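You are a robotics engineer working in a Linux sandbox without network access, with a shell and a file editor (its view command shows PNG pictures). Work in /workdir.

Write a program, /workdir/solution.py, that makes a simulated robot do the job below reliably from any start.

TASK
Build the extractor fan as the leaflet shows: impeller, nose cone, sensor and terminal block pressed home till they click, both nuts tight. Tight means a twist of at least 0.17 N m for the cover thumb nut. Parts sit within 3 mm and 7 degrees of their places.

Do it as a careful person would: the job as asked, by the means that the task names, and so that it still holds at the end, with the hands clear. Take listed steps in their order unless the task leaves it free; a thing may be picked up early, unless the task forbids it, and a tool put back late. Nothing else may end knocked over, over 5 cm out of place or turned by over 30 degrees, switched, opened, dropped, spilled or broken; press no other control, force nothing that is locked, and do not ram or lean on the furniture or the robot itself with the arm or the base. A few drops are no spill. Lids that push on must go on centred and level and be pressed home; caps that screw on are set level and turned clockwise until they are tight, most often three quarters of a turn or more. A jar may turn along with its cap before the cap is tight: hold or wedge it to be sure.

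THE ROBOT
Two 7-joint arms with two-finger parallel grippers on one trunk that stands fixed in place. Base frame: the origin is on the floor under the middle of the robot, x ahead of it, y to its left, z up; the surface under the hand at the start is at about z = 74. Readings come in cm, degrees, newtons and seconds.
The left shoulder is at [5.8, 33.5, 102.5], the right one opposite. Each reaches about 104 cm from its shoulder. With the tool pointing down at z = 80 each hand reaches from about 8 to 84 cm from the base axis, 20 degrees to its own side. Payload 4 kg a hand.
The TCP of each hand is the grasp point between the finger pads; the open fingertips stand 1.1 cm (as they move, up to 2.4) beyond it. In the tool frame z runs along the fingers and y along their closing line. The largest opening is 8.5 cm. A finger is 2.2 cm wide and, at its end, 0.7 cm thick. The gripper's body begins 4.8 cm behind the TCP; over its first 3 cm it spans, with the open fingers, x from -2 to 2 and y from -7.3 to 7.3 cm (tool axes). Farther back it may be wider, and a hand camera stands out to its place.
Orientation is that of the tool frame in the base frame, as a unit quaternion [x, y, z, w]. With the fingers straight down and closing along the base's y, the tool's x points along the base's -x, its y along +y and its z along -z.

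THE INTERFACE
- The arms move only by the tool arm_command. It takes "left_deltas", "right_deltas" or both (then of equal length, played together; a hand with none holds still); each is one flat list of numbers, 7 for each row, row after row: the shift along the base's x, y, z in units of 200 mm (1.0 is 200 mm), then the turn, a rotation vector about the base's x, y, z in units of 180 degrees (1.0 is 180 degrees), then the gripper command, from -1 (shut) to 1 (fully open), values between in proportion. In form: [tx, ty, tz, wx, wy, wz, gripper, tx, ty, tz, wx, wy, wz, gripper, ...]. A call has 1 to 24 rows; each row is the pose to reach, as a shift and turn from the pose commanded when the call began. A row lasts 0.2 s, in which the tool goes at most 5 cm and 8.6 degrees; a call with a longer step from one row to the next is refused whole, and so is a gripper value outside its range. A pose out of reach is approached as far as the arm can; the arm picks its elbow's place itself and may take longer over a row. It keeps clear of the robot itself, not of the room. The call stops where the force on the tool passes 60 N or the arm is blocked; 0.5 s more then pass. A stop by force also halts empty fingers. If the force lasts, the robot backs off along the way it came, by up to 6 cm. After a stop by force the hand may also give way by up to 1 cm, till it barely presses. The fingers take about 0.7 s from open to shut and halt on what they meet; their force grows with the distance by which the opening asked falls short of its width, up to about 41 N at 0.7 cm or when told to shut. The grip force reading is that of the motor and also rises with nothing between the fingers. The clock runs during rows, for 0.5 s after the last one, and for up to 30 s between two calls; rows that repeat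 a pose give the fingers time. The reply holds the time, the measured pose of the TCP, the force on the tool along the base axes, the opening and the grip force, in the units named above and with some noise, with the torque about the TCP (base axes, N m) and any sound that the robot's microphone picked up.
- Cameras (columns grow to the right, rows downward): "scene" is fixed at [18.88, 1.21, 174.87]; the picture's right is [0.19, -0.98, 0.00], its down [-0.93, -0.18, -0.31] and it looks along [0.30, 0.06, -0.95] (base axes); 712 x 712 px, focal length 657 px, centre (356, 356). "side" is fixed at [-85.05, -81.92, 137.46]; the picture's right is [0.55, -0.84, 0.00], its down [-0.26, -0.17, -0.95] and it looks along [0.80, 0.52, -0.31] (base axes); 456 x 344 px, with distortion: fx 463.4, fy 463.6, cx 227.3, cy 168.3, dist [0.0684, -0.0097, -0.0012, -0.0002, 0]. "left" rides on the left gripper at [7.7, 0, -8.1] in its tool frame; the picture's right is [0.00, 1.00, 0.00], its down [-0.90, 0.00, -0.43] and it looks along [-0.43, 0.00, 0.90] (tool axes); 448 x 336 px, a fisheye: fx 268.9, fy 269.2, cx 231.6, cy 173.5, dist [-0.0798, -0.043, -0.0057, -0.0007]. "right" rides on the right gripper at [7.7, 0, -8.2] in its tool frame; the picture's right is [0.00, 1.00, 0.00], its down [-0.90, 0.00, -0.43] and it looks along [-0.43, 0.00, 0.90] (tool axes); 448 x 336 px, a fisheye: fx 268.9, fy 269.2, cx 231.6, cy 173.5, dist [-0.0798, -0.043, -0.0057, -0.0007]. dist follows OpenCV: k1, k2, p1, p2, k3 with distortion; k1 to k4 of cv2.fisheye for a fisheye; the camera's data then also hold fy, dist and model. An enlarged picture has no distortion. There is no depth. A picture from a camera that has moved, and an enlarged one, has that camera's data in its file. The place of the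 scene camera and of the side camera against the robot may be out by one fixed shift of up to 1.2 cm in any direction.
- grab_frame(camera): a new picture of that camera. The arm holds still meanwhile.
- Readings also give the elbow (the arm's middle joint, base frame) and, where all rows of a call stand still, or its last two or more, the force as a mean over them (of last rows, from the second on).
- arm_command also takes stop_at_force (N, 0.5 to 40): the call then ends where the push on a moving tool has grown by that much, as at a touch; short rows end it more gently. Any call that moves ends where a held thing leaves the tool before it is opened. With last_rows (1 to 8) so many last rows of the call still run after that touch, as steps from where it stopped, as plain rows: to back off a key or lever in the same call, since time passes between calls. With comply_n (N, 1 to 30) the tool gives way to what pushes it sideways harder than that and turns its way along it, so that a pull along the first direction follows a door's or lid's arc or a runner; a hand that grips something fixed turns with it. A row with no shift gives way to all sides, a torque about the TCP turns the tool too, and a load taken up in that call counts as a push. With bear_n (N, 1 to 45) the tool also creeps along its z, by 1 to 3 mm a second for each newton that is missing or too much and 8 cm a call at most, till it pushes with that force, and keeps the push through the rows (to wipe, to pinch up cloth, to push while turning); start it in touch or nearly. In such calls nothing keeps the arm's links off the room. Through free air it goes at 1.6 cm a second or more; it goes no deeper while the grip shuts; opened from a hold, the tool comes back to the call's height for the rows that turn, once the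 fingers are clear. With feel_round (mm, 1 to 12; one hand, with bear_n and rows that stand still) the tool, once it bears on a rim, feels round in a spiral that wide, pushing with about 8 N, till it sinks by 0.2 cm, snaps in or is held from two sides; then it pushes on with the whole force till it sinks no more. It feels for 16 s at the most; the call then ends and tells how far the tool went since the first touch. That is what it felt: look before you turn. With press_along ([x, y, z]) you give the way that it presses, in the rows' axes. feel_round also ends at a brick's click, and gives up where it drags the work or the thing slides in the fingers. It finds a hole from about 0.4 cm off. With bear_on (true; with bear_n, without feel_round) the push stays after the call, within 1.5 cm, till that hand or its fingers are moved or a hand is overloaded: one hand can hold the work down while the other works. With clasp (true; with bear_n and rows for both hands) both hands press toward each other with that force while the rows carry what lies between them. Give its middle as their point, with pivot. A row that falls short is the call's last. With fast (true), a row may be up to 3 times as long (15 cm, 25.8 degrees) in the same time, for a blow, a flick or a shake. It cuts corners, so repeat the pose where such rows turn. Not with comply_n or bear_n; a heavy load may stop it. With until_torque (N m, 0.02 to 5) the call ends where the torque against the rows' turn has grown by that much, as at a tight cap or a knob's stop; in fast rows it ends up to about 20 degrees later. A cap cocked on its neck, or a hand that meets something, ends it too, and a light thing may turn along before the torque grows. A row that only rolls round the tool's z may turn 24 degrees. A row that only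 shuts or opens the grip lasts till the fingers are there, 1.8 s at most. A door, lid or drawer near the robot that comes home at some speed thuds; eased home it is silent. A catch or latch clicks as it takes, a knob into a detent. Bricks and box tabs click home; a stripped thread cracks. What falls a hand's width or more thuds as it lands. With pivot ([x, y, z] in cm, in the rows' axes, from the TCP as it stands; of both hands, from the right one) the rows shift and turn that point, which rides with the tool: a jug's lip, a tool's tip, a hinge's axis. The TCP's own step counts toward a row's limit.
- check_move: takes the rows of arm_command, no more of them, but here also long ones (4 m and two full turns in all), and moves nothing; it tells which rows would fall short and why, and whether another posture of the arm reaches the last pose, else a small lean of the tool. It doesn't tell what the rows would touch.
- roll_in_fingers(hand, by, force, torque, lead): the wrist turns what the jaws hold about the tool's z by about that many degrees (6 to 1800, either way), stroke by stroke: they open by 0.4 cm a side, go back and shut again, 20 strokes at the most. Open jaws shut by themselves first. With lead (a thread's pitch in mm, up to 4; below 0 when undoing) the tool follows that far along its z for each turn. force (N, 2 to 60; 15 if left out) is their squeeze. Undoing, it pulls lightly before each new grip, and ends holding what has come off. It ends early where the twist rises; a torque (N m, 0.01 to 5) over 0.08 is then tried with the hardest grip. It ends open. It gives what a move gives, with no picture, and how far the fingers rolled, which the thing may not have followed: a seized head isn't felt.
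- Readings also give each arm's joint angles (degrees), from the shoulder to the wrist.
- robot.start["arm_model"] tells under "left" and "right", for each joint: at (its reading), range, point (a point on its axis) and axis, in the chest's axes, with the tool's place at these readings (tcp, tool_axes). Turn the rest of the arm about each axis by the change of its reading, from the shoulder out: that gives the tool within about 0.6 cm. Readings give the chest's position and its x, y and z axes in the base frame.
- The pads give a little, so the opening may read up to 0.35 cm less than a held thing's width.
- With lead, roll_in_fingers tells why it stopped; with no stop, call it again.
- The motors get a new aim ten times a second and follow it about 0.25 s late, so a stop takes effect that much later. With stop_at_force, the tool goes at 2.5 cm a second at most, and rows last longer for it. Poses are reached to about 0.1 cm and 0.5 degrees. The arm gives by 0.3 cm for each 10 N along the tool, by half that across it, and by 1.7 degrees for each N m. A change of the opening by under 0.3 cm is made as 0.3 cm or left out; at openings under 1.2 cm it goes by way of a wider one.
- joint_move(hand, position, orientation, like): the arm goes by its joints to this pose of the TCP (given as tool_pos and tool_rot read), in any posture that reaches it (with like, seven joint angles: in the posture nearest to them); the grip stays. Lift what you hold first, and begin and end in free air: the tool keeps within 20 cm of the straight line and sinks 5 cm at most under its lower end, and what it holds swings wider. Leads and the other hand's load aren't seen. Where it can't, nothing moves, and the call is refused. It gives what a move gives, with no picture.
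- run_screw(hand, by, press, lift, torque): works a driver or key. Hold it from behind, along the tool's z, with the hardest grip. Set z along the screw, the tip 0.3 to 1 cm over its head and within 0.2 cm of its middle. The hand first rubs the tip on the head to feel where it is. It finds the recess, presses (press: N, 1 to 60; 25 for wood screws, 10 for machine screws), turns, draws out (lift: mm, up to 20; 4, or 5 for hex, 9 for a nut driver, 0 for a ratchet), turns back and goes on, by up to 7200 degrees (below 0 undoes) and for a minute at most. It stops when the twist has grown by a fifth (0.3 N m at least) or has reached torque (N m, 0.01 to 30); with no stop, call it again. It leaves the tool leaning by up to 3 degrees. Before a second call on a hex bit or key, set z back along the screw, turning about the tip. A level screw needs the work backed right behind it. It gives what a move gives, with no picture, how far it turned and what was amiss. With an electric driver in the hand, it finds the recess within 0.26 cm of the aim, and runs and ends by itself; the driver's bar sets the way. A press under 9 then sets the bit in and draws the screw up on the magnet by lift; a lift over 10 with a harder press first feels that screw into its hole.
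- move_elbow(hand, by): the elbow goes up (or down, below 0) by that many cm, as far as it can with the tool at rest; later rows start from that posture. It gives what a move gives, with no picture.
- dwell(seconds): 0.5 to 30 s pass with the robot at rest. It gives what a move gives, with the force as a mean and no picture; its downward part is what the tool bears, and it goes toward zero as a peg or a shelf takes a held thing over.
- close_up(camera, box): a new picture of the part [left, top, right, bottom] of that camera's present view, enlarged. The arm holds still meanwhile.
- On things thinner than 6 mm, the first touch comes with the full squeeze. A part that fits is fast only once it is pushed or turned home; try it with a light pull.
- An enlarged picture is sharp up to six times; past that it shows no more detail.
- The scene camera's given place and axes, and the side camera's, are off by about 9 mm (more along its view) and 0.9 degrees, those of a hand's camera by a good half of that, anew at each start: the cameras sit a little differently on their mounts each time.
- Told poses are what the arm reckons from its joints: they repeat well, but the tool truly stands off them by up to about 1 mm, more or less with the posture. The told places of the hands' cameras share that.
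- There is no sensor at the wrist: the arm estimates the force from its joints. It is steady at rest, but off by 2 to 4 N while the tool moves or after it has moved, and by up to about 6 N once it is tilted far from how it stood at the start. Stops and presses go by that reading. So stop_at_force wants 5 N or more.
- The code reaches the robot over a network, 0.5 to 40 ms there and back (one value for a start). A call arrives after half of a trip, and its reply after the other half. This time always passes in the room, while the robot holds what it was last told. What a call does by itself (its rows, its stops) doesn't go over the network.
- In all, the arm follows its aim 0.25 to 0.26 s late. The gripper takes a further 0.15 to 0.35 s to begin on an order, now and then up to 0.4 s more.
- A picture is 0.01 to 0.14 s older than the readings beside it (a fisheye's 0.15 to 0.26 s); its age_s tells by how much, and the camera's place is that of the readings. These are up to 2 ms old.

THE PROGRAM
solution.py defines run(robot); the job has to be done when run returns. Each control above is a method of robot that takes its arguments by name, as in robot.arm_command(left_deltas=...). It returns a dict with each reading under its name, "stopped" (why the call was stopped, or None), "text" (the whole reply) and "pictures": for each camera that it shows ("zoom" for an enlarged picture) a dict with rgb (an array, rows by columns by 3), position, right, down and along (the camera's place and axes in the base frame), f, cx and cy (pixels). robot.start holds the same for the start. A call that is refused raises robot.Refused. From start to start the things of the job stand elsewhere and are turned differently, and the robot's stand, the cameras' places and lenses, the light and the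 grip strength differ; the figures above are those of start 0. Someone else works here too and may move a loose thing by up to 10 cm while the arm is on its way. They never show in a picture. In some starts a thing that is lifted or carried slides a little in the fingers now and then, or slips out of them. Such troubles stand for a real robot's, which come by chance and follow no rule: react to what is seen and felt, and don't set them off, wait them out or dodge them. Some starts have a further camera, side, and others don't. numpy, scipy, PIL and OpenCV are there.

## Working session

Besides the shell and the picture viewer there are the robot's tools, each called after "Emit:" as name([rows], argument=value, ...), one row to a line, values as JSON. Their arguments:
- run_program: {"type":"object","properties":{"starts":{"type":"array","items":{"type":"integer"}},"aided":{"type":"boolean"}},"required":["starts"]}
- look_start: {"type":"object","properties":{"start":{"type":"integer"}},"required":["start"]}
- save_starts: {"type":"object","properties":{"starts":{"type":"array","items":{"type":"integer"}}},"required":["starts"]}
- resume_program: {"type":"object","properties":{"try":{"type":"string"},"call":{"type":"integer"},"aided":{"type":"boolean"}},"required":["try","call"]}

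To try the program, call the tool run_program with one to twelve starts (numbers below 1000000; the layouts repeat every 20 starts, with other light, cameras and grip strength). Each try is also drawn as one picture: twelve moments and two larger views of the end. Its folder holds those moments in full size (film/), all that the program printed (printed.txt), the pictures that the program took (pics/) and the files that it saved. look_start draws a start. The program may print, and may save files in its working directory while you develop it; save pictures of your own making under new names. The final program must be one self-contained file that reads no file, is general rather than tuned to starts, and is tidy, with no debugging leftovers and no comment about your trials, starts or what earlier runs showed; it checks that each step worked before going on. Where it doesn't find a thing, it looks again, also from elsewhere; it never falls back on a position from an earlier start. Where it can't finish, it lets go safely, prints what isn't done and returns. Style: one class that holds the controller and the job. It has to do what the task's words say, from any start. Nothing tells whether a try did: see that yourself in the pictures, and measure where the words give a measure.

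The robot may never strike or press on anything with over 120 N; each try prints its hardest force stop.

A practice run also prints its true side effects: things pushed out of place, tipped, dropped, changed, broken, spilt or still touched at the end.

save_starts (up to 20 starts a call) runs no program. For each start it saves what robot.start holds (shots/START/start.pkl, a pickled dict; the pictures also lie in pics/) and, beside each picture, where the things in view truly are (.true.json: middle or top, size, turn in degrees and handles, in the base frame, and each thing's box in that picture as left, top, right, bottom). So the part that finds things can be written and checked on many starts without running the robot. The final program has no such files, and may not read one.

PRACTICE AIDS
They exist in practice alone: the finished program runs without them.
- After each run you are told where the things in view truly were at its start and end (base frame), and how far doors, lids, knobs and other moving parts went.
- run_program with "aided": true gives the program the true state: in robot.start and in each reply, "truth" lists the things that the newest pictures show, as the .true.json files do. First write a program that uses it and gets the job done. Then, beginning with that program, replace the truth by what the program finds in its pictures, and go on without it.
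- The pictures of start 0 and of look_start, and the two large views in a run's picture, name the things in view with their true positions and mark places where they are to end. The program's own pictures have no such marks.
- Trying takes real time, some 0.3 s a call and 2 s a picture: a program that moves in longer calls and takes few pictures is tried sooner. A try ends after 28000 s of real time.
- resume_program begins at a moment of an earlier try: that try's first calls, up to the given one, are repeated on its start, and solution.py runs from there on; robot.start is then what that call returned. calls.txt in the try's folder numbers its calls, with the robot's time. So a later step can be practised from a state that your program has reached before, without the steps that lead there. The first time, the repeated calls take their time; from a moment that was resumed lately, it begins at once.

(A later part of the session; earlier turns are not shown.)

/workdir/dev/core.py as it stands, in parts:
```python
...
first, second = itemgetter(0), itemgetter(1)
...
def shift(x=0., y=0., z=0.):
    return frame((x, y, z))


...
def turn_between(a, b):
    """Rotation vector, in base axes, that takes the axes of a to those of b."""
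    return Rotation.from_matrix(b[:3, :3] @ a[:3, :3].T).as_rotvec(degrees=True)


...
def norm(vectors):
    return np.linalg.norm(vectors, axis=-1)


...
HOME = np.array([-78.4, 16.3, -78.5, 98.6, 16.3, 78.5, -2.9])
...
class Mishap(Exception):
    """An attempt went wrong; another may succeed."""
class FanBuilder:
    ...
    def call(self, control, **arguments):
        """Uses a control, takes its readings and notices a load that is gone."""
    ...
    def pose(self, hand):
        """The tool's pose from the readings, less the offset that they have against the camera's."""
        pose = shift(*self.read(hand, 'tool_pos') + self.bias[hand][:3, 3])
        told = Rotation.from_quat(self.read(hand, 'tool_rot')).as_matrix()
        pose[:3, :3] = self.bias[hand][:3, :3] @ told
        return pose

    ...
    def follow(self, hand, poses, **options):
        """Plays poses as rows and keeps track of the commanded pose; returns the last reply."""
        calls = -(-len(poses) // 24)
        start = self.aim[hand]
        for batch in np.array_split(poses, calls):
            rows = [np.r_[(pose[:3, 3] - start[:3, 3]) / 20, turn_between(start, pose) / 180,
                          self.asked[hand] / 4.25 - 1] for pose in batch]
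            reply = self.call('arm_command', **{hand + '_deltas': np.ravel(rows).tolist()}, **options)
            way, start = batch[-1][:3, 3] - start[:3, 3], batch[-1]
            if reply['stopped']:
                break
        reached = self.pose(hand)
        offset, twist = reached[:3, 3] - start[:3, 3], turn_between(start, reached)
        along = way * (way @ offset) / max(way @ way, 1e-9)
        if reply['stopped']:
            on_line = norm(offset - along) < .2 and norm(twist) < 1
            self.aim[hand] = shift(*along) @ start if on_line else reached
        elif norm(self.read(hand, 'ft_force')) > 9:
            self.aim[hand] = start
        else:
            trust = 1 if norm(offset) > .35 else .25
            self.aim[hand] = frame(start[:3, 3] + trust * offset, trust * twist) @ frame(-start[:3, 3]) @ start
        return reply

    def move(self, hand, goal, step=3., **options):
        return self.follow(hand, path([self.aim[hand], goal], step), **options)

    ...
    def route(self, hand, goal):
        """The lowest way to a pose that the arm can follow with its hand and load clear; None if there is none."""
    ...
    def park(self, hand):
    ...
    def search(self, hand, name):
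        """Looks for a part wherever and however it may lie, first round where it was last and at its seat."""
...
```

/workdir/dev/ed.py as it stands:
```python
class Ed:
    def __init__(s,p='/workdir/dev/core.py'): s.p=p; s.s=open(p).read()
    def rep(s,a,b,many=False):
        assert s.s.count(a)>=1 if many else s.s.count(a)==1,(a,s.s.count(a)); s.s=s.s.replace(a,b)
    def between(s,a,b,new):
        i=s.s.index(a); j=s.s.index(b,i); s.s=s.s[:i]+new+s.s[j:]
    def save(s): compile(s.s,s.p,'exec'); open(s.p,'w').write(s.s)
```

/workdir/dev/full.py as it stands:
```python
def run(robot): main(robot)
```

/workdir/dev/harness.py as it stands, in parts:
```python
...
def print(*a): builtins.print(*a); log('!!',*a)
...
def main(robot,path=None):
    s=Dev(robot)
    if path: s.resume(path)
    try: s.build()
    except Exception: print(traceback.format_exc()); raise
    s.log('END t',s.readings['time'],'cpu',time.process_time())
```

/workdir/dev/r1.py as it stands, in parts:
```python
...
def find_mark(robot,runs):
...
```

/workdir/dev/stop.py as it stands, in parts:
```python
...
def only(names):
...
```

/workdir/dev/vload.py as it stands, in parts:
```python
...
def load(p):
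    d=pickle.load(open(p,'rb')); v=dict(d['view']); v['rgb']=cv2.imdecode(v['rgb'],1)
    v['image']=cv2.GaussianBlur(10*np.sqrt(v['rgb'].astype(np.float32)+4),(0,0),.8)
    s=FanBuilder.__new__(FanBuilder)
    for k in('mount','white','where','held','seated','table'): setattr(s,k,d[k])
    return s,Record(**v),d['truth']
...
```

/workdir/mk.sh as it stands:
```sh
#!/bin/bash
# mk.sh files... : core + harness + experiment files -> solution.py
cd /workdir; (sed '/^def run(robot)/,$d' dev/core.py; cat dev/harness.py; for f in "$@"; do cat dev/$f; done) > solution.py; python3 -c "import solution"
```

Emit:
run_program(starts=[209,207,206])

```text
start 209: the program ran to its end; ended at 1299 s after 557 calls; force stops 0; side effects: none; picture: runs/049_start209/film.png
truly, at the start (base frame, cm): fan back plate middle [41.5, -7.5, 78.1], turned -89.0 degrees; fan motor middle [42.3, 11.6, 76.3], turned -171.0 degrees; timer board middle [52.3, 12.0, 76.5], turned -88.0 degrees; capacitor middle [55.4, 15.9, 76.3], turned 57.0 degrees; fan cover middle [46.4, -36.5, 78.6], turned -112.0 degrees; impeller middle [34.8, 22.3, 75.7], turned 5.0 degrees; nose cone middle [51.7, 15.4, 75.1], turned -177.0 degrees; humidity sensor middle [45.8, 25.7, 75.0], turned -107.0 degrees; terminal block middle [46.2, 16.7, 75.0], turned 104.0 degrees; cover thumb nut middle [37.9, -27.4, 75.5], turned -100.0 degrees; cover thumb nut middle [32.1, -35.7, 75.5], turned -112.0 degrees; fan parts tray middle [44.6, 17.7, 74.7], turned -88.0 degrees; fan cover tray middle [43.1, -35.2, 74.6], turned -112.0 degrees; fan leaflet middle [75.6, -19.5, 87.3], turned -100.0 degrees
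truly, at the end (base frame, cm): fan back plate middle [41.4, -7.1, 78.1], turned -91.0 degrees; fan motor middle [41.4, -7.1, 76.4], turned -172.0 degrees; timer board middle [42.5, -13.5, 76.6], turned -91.0 degrees; capacitor middle [37.0, -0.7, 76.4], turned 41.0 degrees; fan cover middle [41.4, -7.1, 78.7], turned -91.0 degrees; impeller middle [41.4, -7.1, 78.5], turned 0.0 degrees; nose cone middle [41.4, -7.1, 80.0], turned -177.0 degrees; humidity sensor middle [42.0, -0.7, 76.2], turned -91.0 degrees; terminal block middle [35.0, -7.0, 76.0], turned 89.0 degrees; cover thumb nut middle [34.9, -13.4, 82.4], turned -56.0 degrees; cover thumb nut middle [47.9, -0.8, 82.4], turned -60.0 degrees; fan cover tray middle [43.1, -35.2, 74.6], turned -112.0 degrees; fan parts tray middle [44.6, 17.7, 74.7], turned -88.0 degrees
Trouble: the left hand did not get where it was sent.
Trouble: it found no way there; nothing moved.
Trouble: the left hand did not get where it was sent.
Trouble: it found no way there; nothing moved.
The fan is built.

start 207: the program ran to its end; ended at 1148 s after 483 calls; force stops 0; side effects: none; picture: runs/049_start207/film.png
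truly, at the start (base frame, cm): fan back plate middle [40.3, 5.6, 78.1], turned -83.0 degrees; fan motor middle [37.1, 23.7, 76.3], turned -79.0 degrees; timer board middle [53.8, 27.0, 76.5], turned -79.0 degrees; capacitor middle [44.9, 38.0, 76.3], turned -65.0 degrees; fan cover middle [47.6, -22.3, 78.6], turned -89.0 degrees; impeller middle [37.7, 34.0, 75.7], turned -79.0 degrees; nose cone middle [44.5, 25.1, 75.1], turned -79.0 degrees; humidity sensor middle [43.2, 28.8, 75.0], turned -153.0 degrees; terminal block middle [53.4, 33.1, 75.0], turned -13.0 degrees; cover thumb nut middle [34.2, -14.0, 75.5], turned -22.0 degrees; cover thumb nut middle [35.4, -28.4, 75.5], turned -134.0 degrees; fan parts tray middle [45.3, 31.4, 74.7], turned -79.0 degrees; fan cover tray middle [44.1, -22.4, 74.6], turned -89.0 degrees; fan leaflet middle [79.1, -2.3, 87.3], turned -102.0 degrees
truly, at the end (base frame, cm): fan back plate middle [40.3, 5.5, 78.1], turned -84.0 degrees; fan motor middle [40.3, 5.5, 76.4], turned -85.0 degrees; timer board middle [42.2, -0.7, 76.6], turned -84.0 degrees; capacitor middle [35.2, 11.3, 76.4], turned -92.0 degrees; fan cover middle [40.3, 5.5, 78.7], turned -84.0 degrees; impeller middle [40.3, 5.5, 78.5], turned -82.0 degrees; nose cone middle [40.3, 5.5, 80.0], turned -78.0 degrees; humidity sensor middle [40.1, 11.9, 76.2], turned -84.0 degrees; terminal block middle [34.0, 4.8, 76.0], turned 96.0 degrees; cover thumb nut middle [46.0, 12.6, 82.4], turned 27.0 degrees; cover thumb nut middle [34.6, -1.5, 82.4], turned -87.0 degrees; fan parts tray middle [45.3, 31.4, 74.7], turned -79.0 degrees; fan cover tray middle [44.1, -22.4, 74.6], turned -89.0 degrees
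Trouble: it found no way there; nothing moved.
The fan is built.

start 206: the program ran to its end; ended at 1165 s after 479 calls; force stops 0; side effects: none; picture: runs/049_start206/film.png
truly, at the start (base frame, cm): fan back plate middle [42.1, -4.1, 78.1], turned -81.0 degrees; fan motor middle [33.5, 19.1, 76.3], turned -93.0 degrees; timer board middle [50.5, 18.4, 76.5], turned -93.0 degrees; capacitor middle [49.2, 26.9, 76.3], turned 141.0 degrees; fan cover middle [47.4, -30.9, 78.6], turned -100.0 degrees; impeller middle [34.8, 31.4, 75.7], turned -18.0 degrees; nose cone middle [44.7, 17.6, 75.1], turned 9.0 degrees; humidity sensor middle [38.0, 21.4, 75.0], turned -110.0 degrees; terminal block middle [41.0, 17.0, 75.0], turned -71.0 degrees; cover thumb nut middle [32.9, -18.2, 75.5], turned 149.0 degrees; cover thumb nut middle [33.3, -35.7, 75.5], turned 161.0 degrees; fan cover tray middle [43.9, -30.2, 74.6], turned -100.0 degrees; fan parts tray middle [43.3, 24.7, 74.7], turned -93.0 degrees; fan leaflet middle [75.8, 4.7, 87.3], turned -93.0 degrees
truly, at the end (base frame, cm): fan back plate middle [42.1, -4.2, 78.1], turned -83.0 degrees; fan motor middle [42.2, -4.2, 76.4], turned -97.0 degrees; timer board middle [44.1, -10.4, 76.6], turned -83.0 degrees; capacitor middle [36.9, 1.6, 76.4], turned 133.0 degrees; fan cover middle [42.1, -4.2, 78.7], turned -84.0 degrees; impeller middle [42.2, -4.2, 78.5], turned -23.0 degrees; nose cone middle [42.2, -4.2, 80.0], turned -4.0 degrees; humidity sensor middle [41.9, 2.2, 76.2], turned 97.0 degrees; terminal block middle [35.8, -4.9, 76.0], turned 97.0 degrees; cover thumb nut middle [47.7, 2.9, 82.4], turned -154.0 degrees; cover thumb nut middle [36.5, -11.3, 82.4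], turned -171.0 degrees; fan cover tray middle [43.9, -30.2, 74.6], turned -100.0 degrees; fan parts tray middle [43.3, 24.7, 74.7], turned -93.0 degrees
Trouble: the sensor is not where it was.
The fan is built.
```

```bash
cd /workdir; cp dev/core.py solution.py; for s in 209 207; do echo == $s; grep -v "scan\[\|fit\[<genexpr\|dwell\|close_up" runs/049_start$s/log.txt | grep -B7 -A3 "^!! Trouble" | sed 's/ F=\[[^]]*\] T=\[[^]]*\]//; s/arm_command //' | cut -c1-330; done
```

```text
== 209
# fit[pick] terminal block 0.97 [ 0.04  0.01 -0.  ] [-0.   0.  -0.2] 
255 {'left_deltas': 1} t=452.7 pos=[48.67, 17.24, 79.68] w=4.32 g=0.0 q=[-147.2, -64.4, -129.5, 73.0, -46.4, 94.7, 6.8]
256 {'left_deltas': 8, 'stop_at_force': 10} t=454.8 pos=[47.28, 16.91, 77.24] w=4.32 g=0.1 q=[-145.8, -65.7, -129.7, 76.7, -47.8, 91.4, 8.5]
257 {'left_deltas': 1} t=456.2 pos=[47.27, 16.9, 77.22] w=2.99 g=35.6 q=[-145.7, -65.7, -129.8, 76.7, -47.9, 91.4, 8.5]
# fit[pick] terminal block 0.82 [ 0.04 -0.01  0.  ] [-0.   0.  -0.3] 
260 {'left_deltas': 3} t=458.4 pos=[47.27, 16.92, 79.21] w=2.99 g=35.7 q=[-145.4, -64.0, -128.8, 76.5, -47.0, 93.2, 8.1]
261 {'left_deltas': 24} t=465.0 pos=[39.3, 16.02, 84.43] w=2.99 g=35.2 q=[-84.7, -107.2, -60.1, 111.0, -64.8, 90.2, -31.8]
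!! Trouble: the left hand did not get where it was sent.
# UNWIND left
262 {'left_deltas': 7} t=468.5 pos=[39.22, 16.01, 100.0] w=2.99 g=35.5 q=[-88.3, -89.6, -48.8, 102.9, -49.8, 93.1, -23.9]
263 joint_move REFUSED it found no way there; nothing moved
!! Trouble: it found no way there; nothing moved.
264 {'left_deltas': 16} t=472.3 pos=[47.37, 16.89, 78.64] w=2.99 g=35.6 q=[-140.9, -70.9, -115.1, 76.0, -56.7, 101.0, 13.8]
265 {'left_deltas': 12, 'stop_at_force': 6} t=475.6 pos=[47.29, 16.84, 77.22] w=2.99 g=35.6 q=[-140.9, -72.1, -115.6, 76.3, -57.7, 99.9, 14.1] || stopped in row 12 (left hand): the force on the tool changed by as much as was asked; the commanded pose now lies on the row's line, as far along as t
266 {'left_deltas': 1} t=477.1 pos=[47.29, 16.84, 77.22] w=4.35 g=0.0 q=[-140.9, -72.1, -115.6, 76.3, -57.7, 99.9, 14.1]
--
# fit[pick] terminal block 1.00 [-0.01  0.    0.  ] [-0.  0. -0.] 
299 {'left_deltas': 1} t=549.3 pos=[48.65, 17.15, 79.69] w=4.44 g=0.0 q=[-148.9, -62.6, -134.3, 73.2, -43.1, 92.3, 4.7]
300 {'left_deltas': 8, 'stop_at_force': 10} t=551.4 pos=[47.28, 16.77, 77.21] w=4.4 g=0.1 q=[-147.5, -63.9, -134.5, 76.8, -44.6, 88.8, 6.3]
301 {'left_deltas': 1} t=553.2 pos=[47.29, 16.77, 77.22] w=2.99 g=35.6 q=[-147.5, -63.9, -134.5, 76.8, -44.6, 88.8, 6.3]
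# fit[pick] terminal block 0.80 [ 0.05 -0.02  0.  ] [-0.  0. -0.] 
304 {'left_deltas': 3} t=555.5 pos=[47.34, 16.83, 79.17] w=2.99 g=36.0 q=[-147.6, -61.8, -134.7, 76.5, -43.0, 90.1, 5.3]
305 {'left_deltas': 24} t=562.3 pos=[39.23, 15.92, 84.38] w=2.99 g=35.7 q=[-84.7, -107.3, -60.1, 110.7, -64.6, 90.4, -32.0]
!! Trouble: the left hand did not get where it was sent.
# UNWIND left
306 {'left_deltas': 7} t=565.9 pos=[39.24, 16.02, 100.14] w=2.99 g=36.1 q=[-88.4, -89.6, -48.9, 102.7, -49.5, 93.1, -24.1]
307 joint_move REFUSED it found no way there; nothing moved
!! Trouble: it found no way there; nothing moved.
308 {'left_deltas': 16} t=569.8 pos=[47.29, 16.72, 78.57] w=2.99 g=35.9 q=[-140.9, -70.7, -115.4, 76.2, -56.8, 100.8, 13.7]
309 {'left_deltas': 12, 'stop_at_force': 6} t=572.9 pos=[47.3, 16.68, 77.21] w=2.99 g=35.5 q=[-140.9, -72.0, -115.9, 76.3, -57.7, 99.8, 14.0] || stopped in row 12 (left hand): the force on the tool changed by as much as was asked; the commanded pose now lies on the row's line, as far along as t
310 {'left_deltas': 1} t=574.0 pos=[47.3, 16.68, 77.21] w=4.35 g=0.0 q=[-140.9, -72.0, -115.9, 76.3, -57.7, 99.8, 14.0]
== 207
243 {'left_deltas': 8, 'stop_at_force': 10} t=424.0 pos=[53.35, 32.35, 77.02] w=4.35 g=0.1 q=[-130.9, -59.5, -126.5, 102.1, -24.4, 35.5, 109.5]
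244 {'left_deltas': 1} t=425.1 pos=[53.35, 32.35, 77.02] w=3.0 g=38.2 q=[-130.9, -59.5, -126.5, 102.1, -24.5, 35.5, 109.5]
# fit[pick] terminal block 0.88 [ 0.03  0.08 -0.  ] [ 0.  -0.   0.3] 
247 {'left_deltas': 3} t=427.3 pos=[53.39, 32.35, 79.02] w=3.0 g=38.1 q=[-130.2, -57.5, -124.9, 101.8, -23.1, 37.7, 109.6]
# UNWIND left
248 {'left_deltas': 10} t=433.5 pos=[53.37, 32.37, 99.88] w=3.0 g=38.5 q=[-123.7, -40.5, -111.1, 89.0, -10.0, 64.0, 110.7]
249 joint_move REFUSED it found no way there; nothing moved
!! Trouble: it found no way there; nothing moved.
250 {'left_deltas': 14} t=436.9 pos=[53.27, 32.31, 78.44] w=3.0 g=38.2 q=[-130.3, -58.1, -125.4, 102.1, -23.5, 37.0, 109.5]
251 {'left_deltas': 12, 'stop_at_force': 6} t=440.1 pos=[53.37, 32.3, 77.01] w=3.0 g=37.7 q=[-130.9, -59.5, -126.6, 102.0, -24.4, 35.6, 109.4] || stopped in row 12 (left hand): the force on the tool changed by as much as was asked; the commanded pose now lies on the row's line, as far along as t
252 {'left_deltas': 1} t=441.4 pos=[53.37, 32.31, 77.01] w=4.35 g=0.1 q=[-130.9, -59.5, -126.6, 102.0, -24.4, 35.6, 109.4]
```

```bash
cd /workdir; for f in runs/0{3[3-9],4[0-9]}*/log.txt; do grep -B1 "joint_move" $f | grep -v "^--" | paste - - | python3 -c "
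import sys,re
for l in sys.stdin:
    a,b=l.split('\t')[:2]
    m=re.search(r'pos=(\[[^]]*\]).* w=([\d.]+) g=([\d.]+) q=(\[[^]]*\])',a)
    if m and (float(m[3])>10 or 'REFUSED' in b): print('$f'[5:18],b.split()[0],'REFUSED' if 'REFUSED' in b else 'ok',m[1],m[2],m[3],m[4])
"; done; grep -n "^26[01] " runs/049_start209/log.txt | cut -c1-700; grep -n "choose\|MARK install" runs/049_start209/log.txt | sed -n '/terminal/p' | cut -c1-150; python3 -c "
import pickle;d=pickle.load(open('/workdir/shots/0/start.pkl','rb'));print(d['arm_model']['left']['range'])" 2>/dev/null || ls shots | head -3
```

```text
034_start19/l 269 ok [46.42, 32.14, 100.1] 3.0 42.7 [-22.1, 46.1, -49.1, 67.7, 21.6, 107.4, -24.6]
036_start20/l 210 ok [34.07, 11.02, 100.04] 2.15 39.5 [28.4, 41.4, -46.2, 81.4, 34.5, 109.4, 5.8]
036_start20/l 716 REFUSED [50.32, 30.47, 99.99] 3.0 40.1 [-133.3, -49.3, -111.9, 72.4, -15.2, 92.0, 78.0]
036_start20/l 754 ok [50.5, 30.4, 99.96] 3.0 40.0 [-8.0, 45.1, -52.4, 72.1, 45.5, 106.8, 21.1]
046_start105/ 210 ok [46.12, 27.66, 99.96] 2.02 42.6 [-10.0, 38.2, -62.9, 91.4, 50.3, 98.3, 30.0]
046_start106/ 228 ok [49.52, 27.02, 100.03] 1.99 43.9 [-5.4, 39.4, -55.9, 84.3, 50.4, 98.4, 35.0]
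046_start106/ 302 ok [45.49, 27.18, 100.15] 3.01 43.8 [-7.1, 34.7, -57.0, 92.2, 47.0, 95.1, 32.2]
046_start110/ 97 ok [36.24, 35.29, 99.97] 2.75 40.7 [-70.3, 32.7, -97.4, 111.4, 33.7, 76.0, 6.1]
049_start206/ 290 ok [45.39, 23.85, 100.06] 3.0 44.1 [-3.1, 38.5, -60.0, 88.7, 48.1, 99.6, 27.0]
049_start207/ 249 REFUSED [53.37, 32.37, 99.88] 3.0 38.5 [-123.7, -40.5, -111.1, 89.0, -10.0, 64.0, 110.7]
049_start207/ 295 ok [53.3, 32.16, 99.9] 3.0 38.4 [-16.6, 40.2, -63.8, 89.3, 60.3, 93.2, 49.2]
049_start209/ 211 ok [39.74, 17.74, 100.09] 2.01 35.9 [-14.1, 46.2, -63.1, 77.9, 18.7, 100.1, -48.2]
049_start209/ 263 REFUSED [39.22, 16.01, 100.0] 2.99 35.5 [-88.3, -89.6, -48.8, 102.9, -49.8, 93.1, -23.9]
049_start209/ 307 REFUSED [39.24, 16.02, 100.14] 2.99 36.1 [-88.4, -89.6, -48.9, 102.7, -49.5, 93.1, -24.1]
388:260 arm_command {'left_deltas': 3} t=458.4 pos=[47.27, 16.92, 79.21] F=[-0.2, 0.7, 0.3] T=[-0.24, -0.01, 0.22] w=2.99 g=35.7 q=[-145.4, -64.0, -128.8, 76.5, -47.0, 93.2, 8.1]
389:261 arm_command {'left_deltas': 24} t=465.0 pos=[39.3, 16.02, 84.43] F=[0.7, 0.3, -2.0] T=[0.18, -0.06, -0.11] w=2.99 g=35.2 q=[-84.7, -107.2, -60.1, 111.0, -64.8, 90.2, -31.8]
360:# MARK install terminal block 242 t 430.60 cpu 91.56
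376:# choose present left terminal block turning_grasps 0.41 open 4.36 hd 14 lean -30 strain 0.00
377:# choose pick left terminal block turning_grasps 0.41 open 4.36 hd 14 lean -30 strain 0.00
411:# MARK install terminal block 274 t 499.00 cpu 107.22
519:# choose present left terminal block turning_grasps 2.42 open 4.36 hd 14 lean -30 strain 0.00
520:# choose pick left terminal block turning_grasps 2.42 open 4.36 hd 14 lean -30 strain 0.00
554:# MARK install terminal block 318 t 595.90 cpu 140.58
669:# choose present left terminal block turning_grasps 4.43 open 4.36 hd 15 lean -30 strain 0.00
670:# choose present left terminal block flat_grasps 0.40 open 4.36 hd 15 lean 0 strain 0.14
671:# choose pick left terminal block flat_grasps 0.40 open 4.36 hd 15 lean 0 strain 0.14
692:# choose present left terminal block turning_grasps 0.35 open 4.36 hd 1 lean -30 strain 0.00
693:# choose pick left terminal block turning_grasps 0.35 open 4.36 hd 1 lean -30 strain 0.00
716:# choose present left terminal block seating_grasps 1.46 open 4.40 hd 61 lean 0 strain 0.54
717:# choose pick left terminal block seating_grasps 1.46 open 4.40 hd 61 lean 0 strain 0.54
[[-175.0, 175.0], [-126.0, 126.0], [-175.0, 175.0], [2.0, 145.0], [-175.0, 175.0], [-117.0, 117.0], [-175.0, 175.0]]
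```

```bash
cd /workdir; sed -n 1,200p dev/harness.py
```

```text
# ================= dev harness =================
import pickle, time, os, traceback, builtins
from PIL import Image
TN={'plate':'fan back plate','parts tray':'fan parts tray','cover tray':'fan cover tray','motor':'fan motor','impeller':'impeller','nose cone':'nose cone','timer board':'timer board','capacitor':'capacitor','sensor':'humidity sensor','terminal block':'terminal block','cover':'fan cover','first nut':'cover thumb nut','second nut':'cover thumb nut'}
np.set_printoptions(precision=2,suppress=True,linewidth=200,legacy='1.25')
LOG=[]
def log(*a):
    if not LOG: LOG.append(open('log.txt','a'))
    LOG[0].write(' '.join(f'{x:.2f}' if isinstance(x,(float,np.floating)) else str(x) for x in a)+'\n'); LOG[0].flush()
def print(*a): builtins.print(*a); log('!!',*a)
class Spy:
    def __init__(s,r): s.r=r; s.start=r.start; s.Refused=r.Refused; s.n=0; s.truth={}; s.fresh={}; s.note(r.start)
    def note(s,rep):
        for t in rep.get('truth') or []:
            if t['name']!='cover thumb nut': s.truth[t['name']]=t; s.fresh[t['name']]=s.n
        n=[t for t in rep.get('truth') or [] if t['name']=='cover thumb nut']
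        if n: s.truth['nuts']=n; s.fresh['cover thumb nut']=s.n
    def __getattr__(s,k):
        def f(**a):
            try: rep=getattr(s.r,k)(**a)
            except s.Refused as e: s.n+=1; log(s.n,k,'REFUSED',e); raise
            s.n+=1; s.note(rep)
            h=a.get('hand') or ('left' if 'left_deltas' in a else 'right' if 'right_deltas' in a else None)
            line=f"{s.n} {k} { {x:(len(v)//7 if x.endswith('deltas') else v) for x,v in a.items()} }"
            if h: line+=f" t={rep.get('time')} pos={rep.get(h+'_tool_pos')} F={rep.get(h+'_ft_force')} T={rep.get(h+'_ft_torque')} w={rep.get(h+'_opening')} g={rep.get(h+'_gripper_force')} q={rep.get(h+'_joint angles')}"
            extra=[l[:150] for l in rep['text'].split('\n') if not l.startswith(('left','right','time','chest','truth'))] if k not in('close_up','grab_frame') else []
            log(line+(' || '+' '.join(extra) if extra else ''))
            return rep
        return f
class Dev(FanBuilder):
    keep=True; depth=0
    def __init__(s,robot):
        if 'pictures' not in robot.start or 'arm_model' not in robot.start or robot.start.get('time',0)>0:
            s.robot=None; s.raw=robot; return
        super().__init__(Spy(robot)); s.start0={k:v for k,v in robot.start.items() if k in('arm_model','chest position')}
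    def log(s,*a): log('#',*a)
    def mark(s,tag):
        s.call('dwell',seconds=.5); st={k:v for k,v in s.__dict__.items() if k not in('robot','raw')}; st['n']=s.robot.n
        st['readings']={k:v for k,v in s.readings.items() if k!='pictures'}
        pickle.dump(st,open(f'mark_{s.robot.n}.pkl','wb')); s.log('MARK',tag,s.robot.n,'t',s.readings['time'],'cpu',time.process_time())
    def resume(s,path):
        st=pickle.load(open(path,'rb')); now=s.raw.start; s.robot=Spy(s.raw); s.robot.n=st.pop('n')
        s.barred=[]; s.__dict__.update(st); s.robot.start=s.start0; s.readings.update(now)
    def picture(s,hand,point,size):
        v=super().picture(hand,point,size); v.n=s.robot.n
        if s.keep:
            d=dict(v.__dict__); d.pop('image'); d['rgb']=cv2.imencode('.jpg',v.rgb,[1,97,cv2.IMWRITE_JPEG_SAMPLING_FACTOR,cv2.IMWRITE_JPEG_SAMPLING_FACTOR_444])[1]
            pickle.dump(dict(view=d,mount=dict(s.mount),white=dict(s.white),where=dict(s.where),held=dict(s.held),seated=dict(s.seated),table=s.table,truth=dict(s.robot.truth)),open(f'view{s.robot.n:04d}.pkl','wb'))
        return v
    def draw(s,view,name,pose,tag=''):
        im=cv2.resize((255*(view.rgb/255)**.7).astype(np.uint8),None,fx=1.5,fy=1.5,interpolation=cv2.INTER_CUBIC)
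        for nm,ps in (zip(name,pose) if isinstance(name,list) else [(name,pose)]):
            E=outline(SHAPES[nm],carry(inv(ps),s.camera(view)[:3,3])); P=carry(ps,E[:,:3]); P=P[s.in_sight(view,P,nm)]
            for u in (s.project(view,P)[0]+.5)*1.5-.5: cv2.circle(im,tuple(np.round(u*16).astype(int)),14,(255,0,255),-1,cv2.LINE_AA,4)
        if tag is not None: Image.fromarray(im).save(f'd{view.n:04d}{tag}.jpg',quality=85)
        return im
    def err(s,name,pose):
        c=carry(pose,(0,0,SHAPES[name].height/2)); T=s.robot.truth
        L=T.get('nuts',[]) if 'nut' in name else [T[TN[name]]] if TN.get(name) in T else []
        if not L: return ''
        t=min(L,key=lambda t:norm(c-t['centre'])); return f"| err{(c-t['centre']).round(2)} yaw={t['yaw']} tilt={t['tilt']} foot={t['foot_top_z'][0]}"
    def fit(s,views,name,guess,spread=RESTING,window=.3,axes=np.eye(3),calibrate=False):
        p,sh=super().fit(views,name,guess,spread,window,axes,calibrate)
        who=traceback.extract_stack(limit=2)[0].name
        if who=='<genexpr>': who=traceback.extract_stack(limit=3)[0].name
        if who=='measure': s.tries.append(sh)
        elif who in('examine','best_fits'): s.exam=(views,name); s.fits.append((round(sh,2),round(float(p[2,2]),2)))
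        elif who!='calibrate' or calibrate:
            s.log(f'fit[{who}]',name,float(sh),axes.T@(middle(name,p)-middle(name,guess)),(axes.T@turn_between(guess,p)).round(1),s.err(name,p))
            if s.keep and who!='take_stock': s.draw(views[0],name,p)
        if calibrate: m=inv(MOUNT)@s.mount[views[0].hand]; s.log('mount',len(views),m[:3,3],turn_between(np.eye(4),m),'table',p[2,3],'bright',views[1].rgb.mean(),'noise',views[1].noise)
        return p,sh
    def scan(s,view,name,*a,**k):
        s.depth+=1
        try: r=super().scan(view,name,*a,**k)
        finally: s.depth-=1
        who=traceback.extract_stack(limit=2)[0].name
        if not s.depth and who not in('calibrate','examine'): s.log(f'scan[{who}]',name,np.array([x for x,_ in r]),s.err(name,r[0][1]))
        return r
    def take_stock(s,tray,pose,view,*a):
        super().take_stock(tray,pose,view,*a); N=[n for n in s.where if not n.startswith(('behind','holder'))]; s.draw(view,N,[s.where[n] for n in N])
    def examine(s,hand,name,centre):
        s.fits=[]; p,sh=super().examine(hand,name,centre); r=sh>=.55; s.log('EXAMINE',name,centre,r,[(round(sh,2),0)],'rest',s.fits[-1:],*((s.err(name,p),'my tilt',round(np.degrees(np.arccos(np.clip(p[2,2],-1,1))))) if r else ()))
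        if r:
            for v in s.exam[0]: s.draw(v,name,p)
        s.exam=None; return p,sh
    def measure(s,view,name,known):
        s.tries=[]; who=traceback.extract_stack(limit=2)[0].name
        try: p=super().measure(view,name,known)
        except Mishap: s.log(f'fit[{who}]',name,'LOST',max(s.tries),s.err(name,known)); s.draw(view,name,known); raise
        s.log(f'fit[{who}]',name,float(max(s.tries)),middle(name,p)-middle(name,known),turn_between(known,p).round(1),s.err(name,p)); s.draw(view,name,p); return p
    def check_load(s,hand):
        super().check_load(hand); l=s.held[hand]; s.log('LOAD',l.name,s.err(l.name,s.pose(hand)@l.pose))
    def marks(s,*a):
        r=super().marks(*a); s.log('marks',r); return r
    def choose(s,hand,name,grasps,pose):
        g=super().choose(hand,name,grasps,pose); who=traceback.extract_stack(limit=2)[0].name
        if who!='<lambda>' and hasattr(g,'tool'): s.log('choose',who,hand,name,grasps.__name__,g.cost,'open',g.opening,'hd',round(azimuth(g.tool[:,0])),'lean',round(np.degrees(np.arcsin(g.tool[2,0]))),'strain',s.strain(hand,g.tool))
        return g
    def install(s,name):
        s.mark('install '+name); return super().install(name)
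    def insert(s,hand):
        s.mark('insert'); return super().insert(hand)
    def screw_on(s,name):
        s.mark('screw'); super().screw_on(name)
        h=list(s.busy)[0]; s.picture(h,s.where[name][:3,3],13); s.log('nut end',s.err(name,s.where[name]),s.err('cover',s.where['cover']))
    def unwind(s,hand):
        s.log('UNWIND',hand); super().unwind(hand)
    def shove(s,hand,name):
        s.log('UNWIND-no: SHOVE',name); super().shove(hand,name)
    def wiggle(s,hand):
        z=s.pose(hand)[2,3]; super().wiggle(hand); s.log('UNWIND-no: WIGGLE',s.held[hand].name,'sank',z-s.pose(hand)[2,3])
    def prepare(s):
        if not s.worker: super().prepare()
def main(robot,path=None):
    s=Dev(robot)
    if path: s.resume(path)
    try: s.build()
    except Exception: print(traceback.format_exc()); raise
    s.log('END t',s.readings['time'],'cpu',time.process_time())
```

```bash
cd /workdir/dev; python3 - <<'EOF'
from ed import *
e=Ed()
e.between("        poses = self.route(hand, goal)\n        if not poses:\n            self.unwind(hand)","    def park(self, hand):",'''        self.busy = {hand}
        for again in (False, True):
            poses = None if again else self.route(hand, goal)
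            if not poses:
                self.unwind(hand)
                poses = self.route(hand, goal)
            stopped = self.follow(hand, poses)['stopped'] if poses else 'no way'
            if stopped:
                self.barred += [goal] * ('blocked' in stopped)
                raise Mishap(f'the way of the {hand} hand is barred')
            reached = self.pose(hand)
            if norm((reached - goal)[:3, 3]) < 1 and norm(turn_between(reached, goal)) < 4:
                return
        raise Mishap(f'the {hand} hand did not get where it was sent')

    def unwind(self, hand):
        """Rises and takes the parked posture joint by joint; a load is carried there by rows first."""
        self.move(hand, shift(z=max(self.table + 26 - self.aim[hand][2, 3], 0)) @ self.aim[hand])
        if self.held[hand] and (poses := self.route(hand, self.home[hand])):
            self.follow(hand, poses)
        self.call('joint_move', hand=hand, position=self.home[hand][:3, 3].tolist(), like=HOME.tolist(),
                  orientation=Rotation.from_matrix(self.home[hand][:3, :3]).as_quat().tolist())
        self.aim[hand] = self.pose(hand)

''')
e.save()
EOF
cd ..; cat dev/r1.py dev/stop.py; grep "MARK install terminal" runs/049_start207/log.txt runs/049_start209/log.txt
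cat > dev/r3.py <<'EOF'
def run(robot):
    only(['terminal block']); main(robot,find_mark(robot,['049_start209','049_start207']))
EOF
./mk.sh stop.py r1.py r3.py
```

```text
import glob,re
def find_mark(robot,runs):
    t=robot.start['time']; L=[]
    for run in runs:
        for l in open(f'/workdir/runs/{run}/log.txt'):
            m=re.match(r'# MARK .* (\d+) t ([\d.]+) cpu',l)
            if m:
                p=f'/workdir/runs/{run}/mark_{m[1]}.pkl'; R=pickle.load(open(p,'rb'))['readings']
                L.append((sum(norm(np.subtract(R[k],robot.start[k])) for k in('left_tool_pos','right_tool_pos'))+abs(float(m[2])-t)/100,p))
    log('resume',min(L)); return min(L)[1]
class Done(Exception): pass
def only(names):
    inst=Dev.install
    def install(s,name):
        if name not in names: raise Done
        return inst(s,name)
    Dev.install=install
    b=Dev.build
    def build(s):
        try: b(s)
        except Done: print('done with',names)
    Dev.build=build
runs/049_start207/log.txt:# MARK install terminal block 226 t 395.60 cpu 81.66
runs/049_start207/log.txt:# MARK install terminal block 260 t 464.20 cpu 97.99
runs/049_start209/log.txt:# MARK install terminal block 242 t 430.60 cpu 91.56
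runs/049_start209/log.txt:# MARK install terminal block 274 t 499.00 cpu 107.22
runs/049_start209/log.txt:# MARK install terminal block 318 t 595.90 cpu 140.58
```

Emit:
resume_program(try="049_start209", call=242)

```text
start 209: the program ran to its end; ended at 533 s after 55 calls; force stops 0; side effects: none; picture: runs/050_start209/film.png
truly, at the start (base frame, cm): fan back plate middle [41.5, -7.5, 78.1], turned -89.0 degrees; fan motor middle [42.3, 11.6, 76.3], turned -171.0 degrees; timer board middle [52.3, 12.0, 76.5], turned -88.0 degrees; capacitor middle [55.4, 15.9, 76.3], turned 57.0 degrees; fan cover middle [46.4, -36.5, 78.6], turned -112.0 degrees; impeller middle [34.8, 22.3, 75.7], turned 5.0 degrees; nose cone middle [51.7, 15.4, 75.1], turned -177.0 degrees; humidity sensor middle [45.8, 25.7, 75.0], turned -107.0 degrees; terminal block middle [46.2, 16.7, 75.0], turned 104.0 degrees; cover thumb nut middle [37.9, -27.4, 75.5], turned -100.0 degrees; cover thumb nut middle [32.1, -35.7, 75.5], turned -112.0 degrees; fan parts tray middle [44.6, 17.7, 74.7], turned -88.0 degrees; fan cover tray middle [43.1, -35.2, 74.6], turned -112.0 degrees; fan leaflet middle [75.6, -19.5, 87.3], turned -100.0 degrees
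truly, at the end (base frame, cm): fan back plate middle [41.5, -7.5, 78.1], turned -89.0 degrees; fan motor middle [41.6, -7.6, 76.4], turned -170.0 degrees; timer board middle [42.9, -13.9, 76.6], turned -89.0 degrees; capacitor middle [36.9, -1.3, 76.4], turned 44.0 degrees; fan cover middle [46.4, -36.5, 78.6], turned -112.0 degrees; impeller middle [41.6, -7.6, 78.5], turned 2.0 degrees; nose cone middle [41.6, -7.6, 80.0], turned -176.0 degrees; humidity sensor middle [41.9, -1.1, 76.2], turned -89.0 degrees; terminal block middle [35.2, -7.7, 76.0], turned 91.0 degrees; cover thumb nut middle [37.9, -27.4, 75.5], turned -100.0 degrees; cover thumb nut middle [32.1, -35.7, 75.5], turned -112.0 degrees; fan parts tray middle [44.6, 17.7, 74.7], turned -88.0 degrees; fan cover tray middle [43.1, -35.2, 74.6], turned -112.0 degrees; fan leaflet middle [75.6, -19.5, 87.3], turned -100.0 degrees
done with ['terminal block']
```

```bash
cd /workdir; grep -B5 -A4 "joint_move" runs/050_start209/log.txt | sed 's/ F=\[[^]]*\] T=\[[^]]*\]//; s/arm_command //; s/{.hand.*]}//' | cut -c1-200
```

```text
261 {'left_deltas': 3} t=459.2 pos=[47.38, 16.92, 79.22] w=2.99 g=35.8 q=[-145.6, -64.0, -129.1, 76.1, -46.8, 93.3, 8.4]
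262 {'left_deltas': 24} t=465.5 pos=[39.28, 15.97, 84.49] w=2.99 g=35.7 q=[-84.6, -107.1, -60.2, 111.0, -64.6, 90.1, -32.1]
# UNWIND left
263 {'left_deltas': 7} t=467.4 pos=[39.32, 16.1, 100.07] w=2.99 g=36.1 q=[-88.3, -89.4, -49.0, 102.9, -49.7, 92.8, -24.1]
264 {'left_deltas': 18} t=471.6 pos=[38.1, 42.05, 106.0] w=2.99 g=35.7 q=[-132.1, -27.8, -82.1, 98.6, -27.6, 85.9, 53.0]
265 joint_move  t=475.0 pos=[38.05, 41.92, 106.04] w=2.99 g=35.4 q=[-77.3, 14.6, -75.5, 98.6, 14.5, 77.9, -0.7]
266 {'left_deltas': 13} t=478.9 pos=[37.71, 26.71, 92.54] w=2.99 g=36.2 q=[-79.8, -35.9, -96.4, 131.0, -4.6, 29.7, -52.0]
267 {'left_deltas': 13} t=483.9 pos=[37.54, 15.88, 78.37] w=2.99 g=35.9 q=[-90.5, -67.0, -138.7, 105.0, 16.0, 50.8, -132.1]
268 {'left_deltas': 12, 'stop_at_force': 6} t=486.9 pos=[37.53, 15.9, 77.07] w=2.99 g=36.2 q=[-90.5, -68.9, -138.8, 104.4, 14.9, 50.0, -132.3] || stopped in row 12 (left hand): the force on the tool c
269 {'left_deltas': 1} t=488.4 pos=[37.53, 15.9, 77.07] w=4.4 g=0.1 q=[-90.5, -68.9, -138.8, 104.4, 14.9, 50.0, -132.3]
```

Emit:
resume_program(try="049_start207", call=226)

```text
start 207: the program ran to its end; ended at 493 s after 56 calls; force stops 0; side effects: none; picture: runs/051_start207/film.png
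truly, at the start (base frame, cm): fan back plate middle [40.3, 5.6, 78.1], turned -83.0 degrees; fan motor middle [37.1, 23.7, 76.3], turned -79.0 degrees; timer board middle [53.8, 27.0, 76.5], turned -79.0 degrees; capacitor middle [44.9, 38.0, 76.3], turned -65.0 degrees; fan cover middle [47.6, -22.3, 78.6], turned -89.0 degrees; impeller middle [37.7, 34.0, 75.7], turned -79.0 degrees; nose cone middle [44.5, 25.1, 75.1], turned -79.0 degrees; humidity sensor middle [43.2, 28.8, 75.0], turned -153.0 degrees; terminal block middle [53.4, 33.1, 75.0], turned -13.0 degrees; cover thumb nut middle [34.2, -14.0, 75.5], turned -22.0 degrees; cover thumb nut middle [35.4, -28.4, 75.5], turned -134.0 degrees; fan parts tray middle [45.3, 31.4, 74.7], turned -79.0 degrees; fan cover tray middle [44.1, -22.4, 74.6], turned -89.0 degrees; fan leaflet middle [79.1, -2.3, 87.3], turned -102.0 degrees
truly, at the end (base frame, cm): fan back plate middle [40.4, 5.6, 78.1], turned -83.0 degrees; fan motor middle [40.4, 5.5, 76.4], turned -84.0 degrees; timer board middle [42.3, -0.6, 76.6], turned -83.0 degrees; capacitor middle [35.2, 11.3, 76.4], turned -91.0 degrees; fan cover middle [47.6, -22.3, 78.6], turned -89.0 degrees; impeller middle [40.4, 5.5, 78.5], turned -81.0 degrees; nose cone middle [40.4, 5.5, 80.0], turned -77.0 degrees; humidity sensor middle [40.1, 12.0, 76.2], turned -83.0 degrees; terminal block middle [34.1, 4.8, 76.0], turned 97.0 degrees; cover thumb nut middle [34.2, -14.0, 75.5], turned -22.0 degrees; cover thumb nut middle [35.4, -28.4, 75.5], turned -134.0 degrees; fan cover tray middle [44.1, -22.4, 74.6], turned -89.0 degrees; fan parts tray middle [45.3, 31.4, 74.7], turned -79.0 degrees
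done with ['terminal block']
```

```bash
cd /workdir; cp dev/core.py dev/core_v12.py; ./mk.sh full.py; df -h /workdir | tail -1
```

```text
/dev/vda        252G  6.5G   75G   8% /
```

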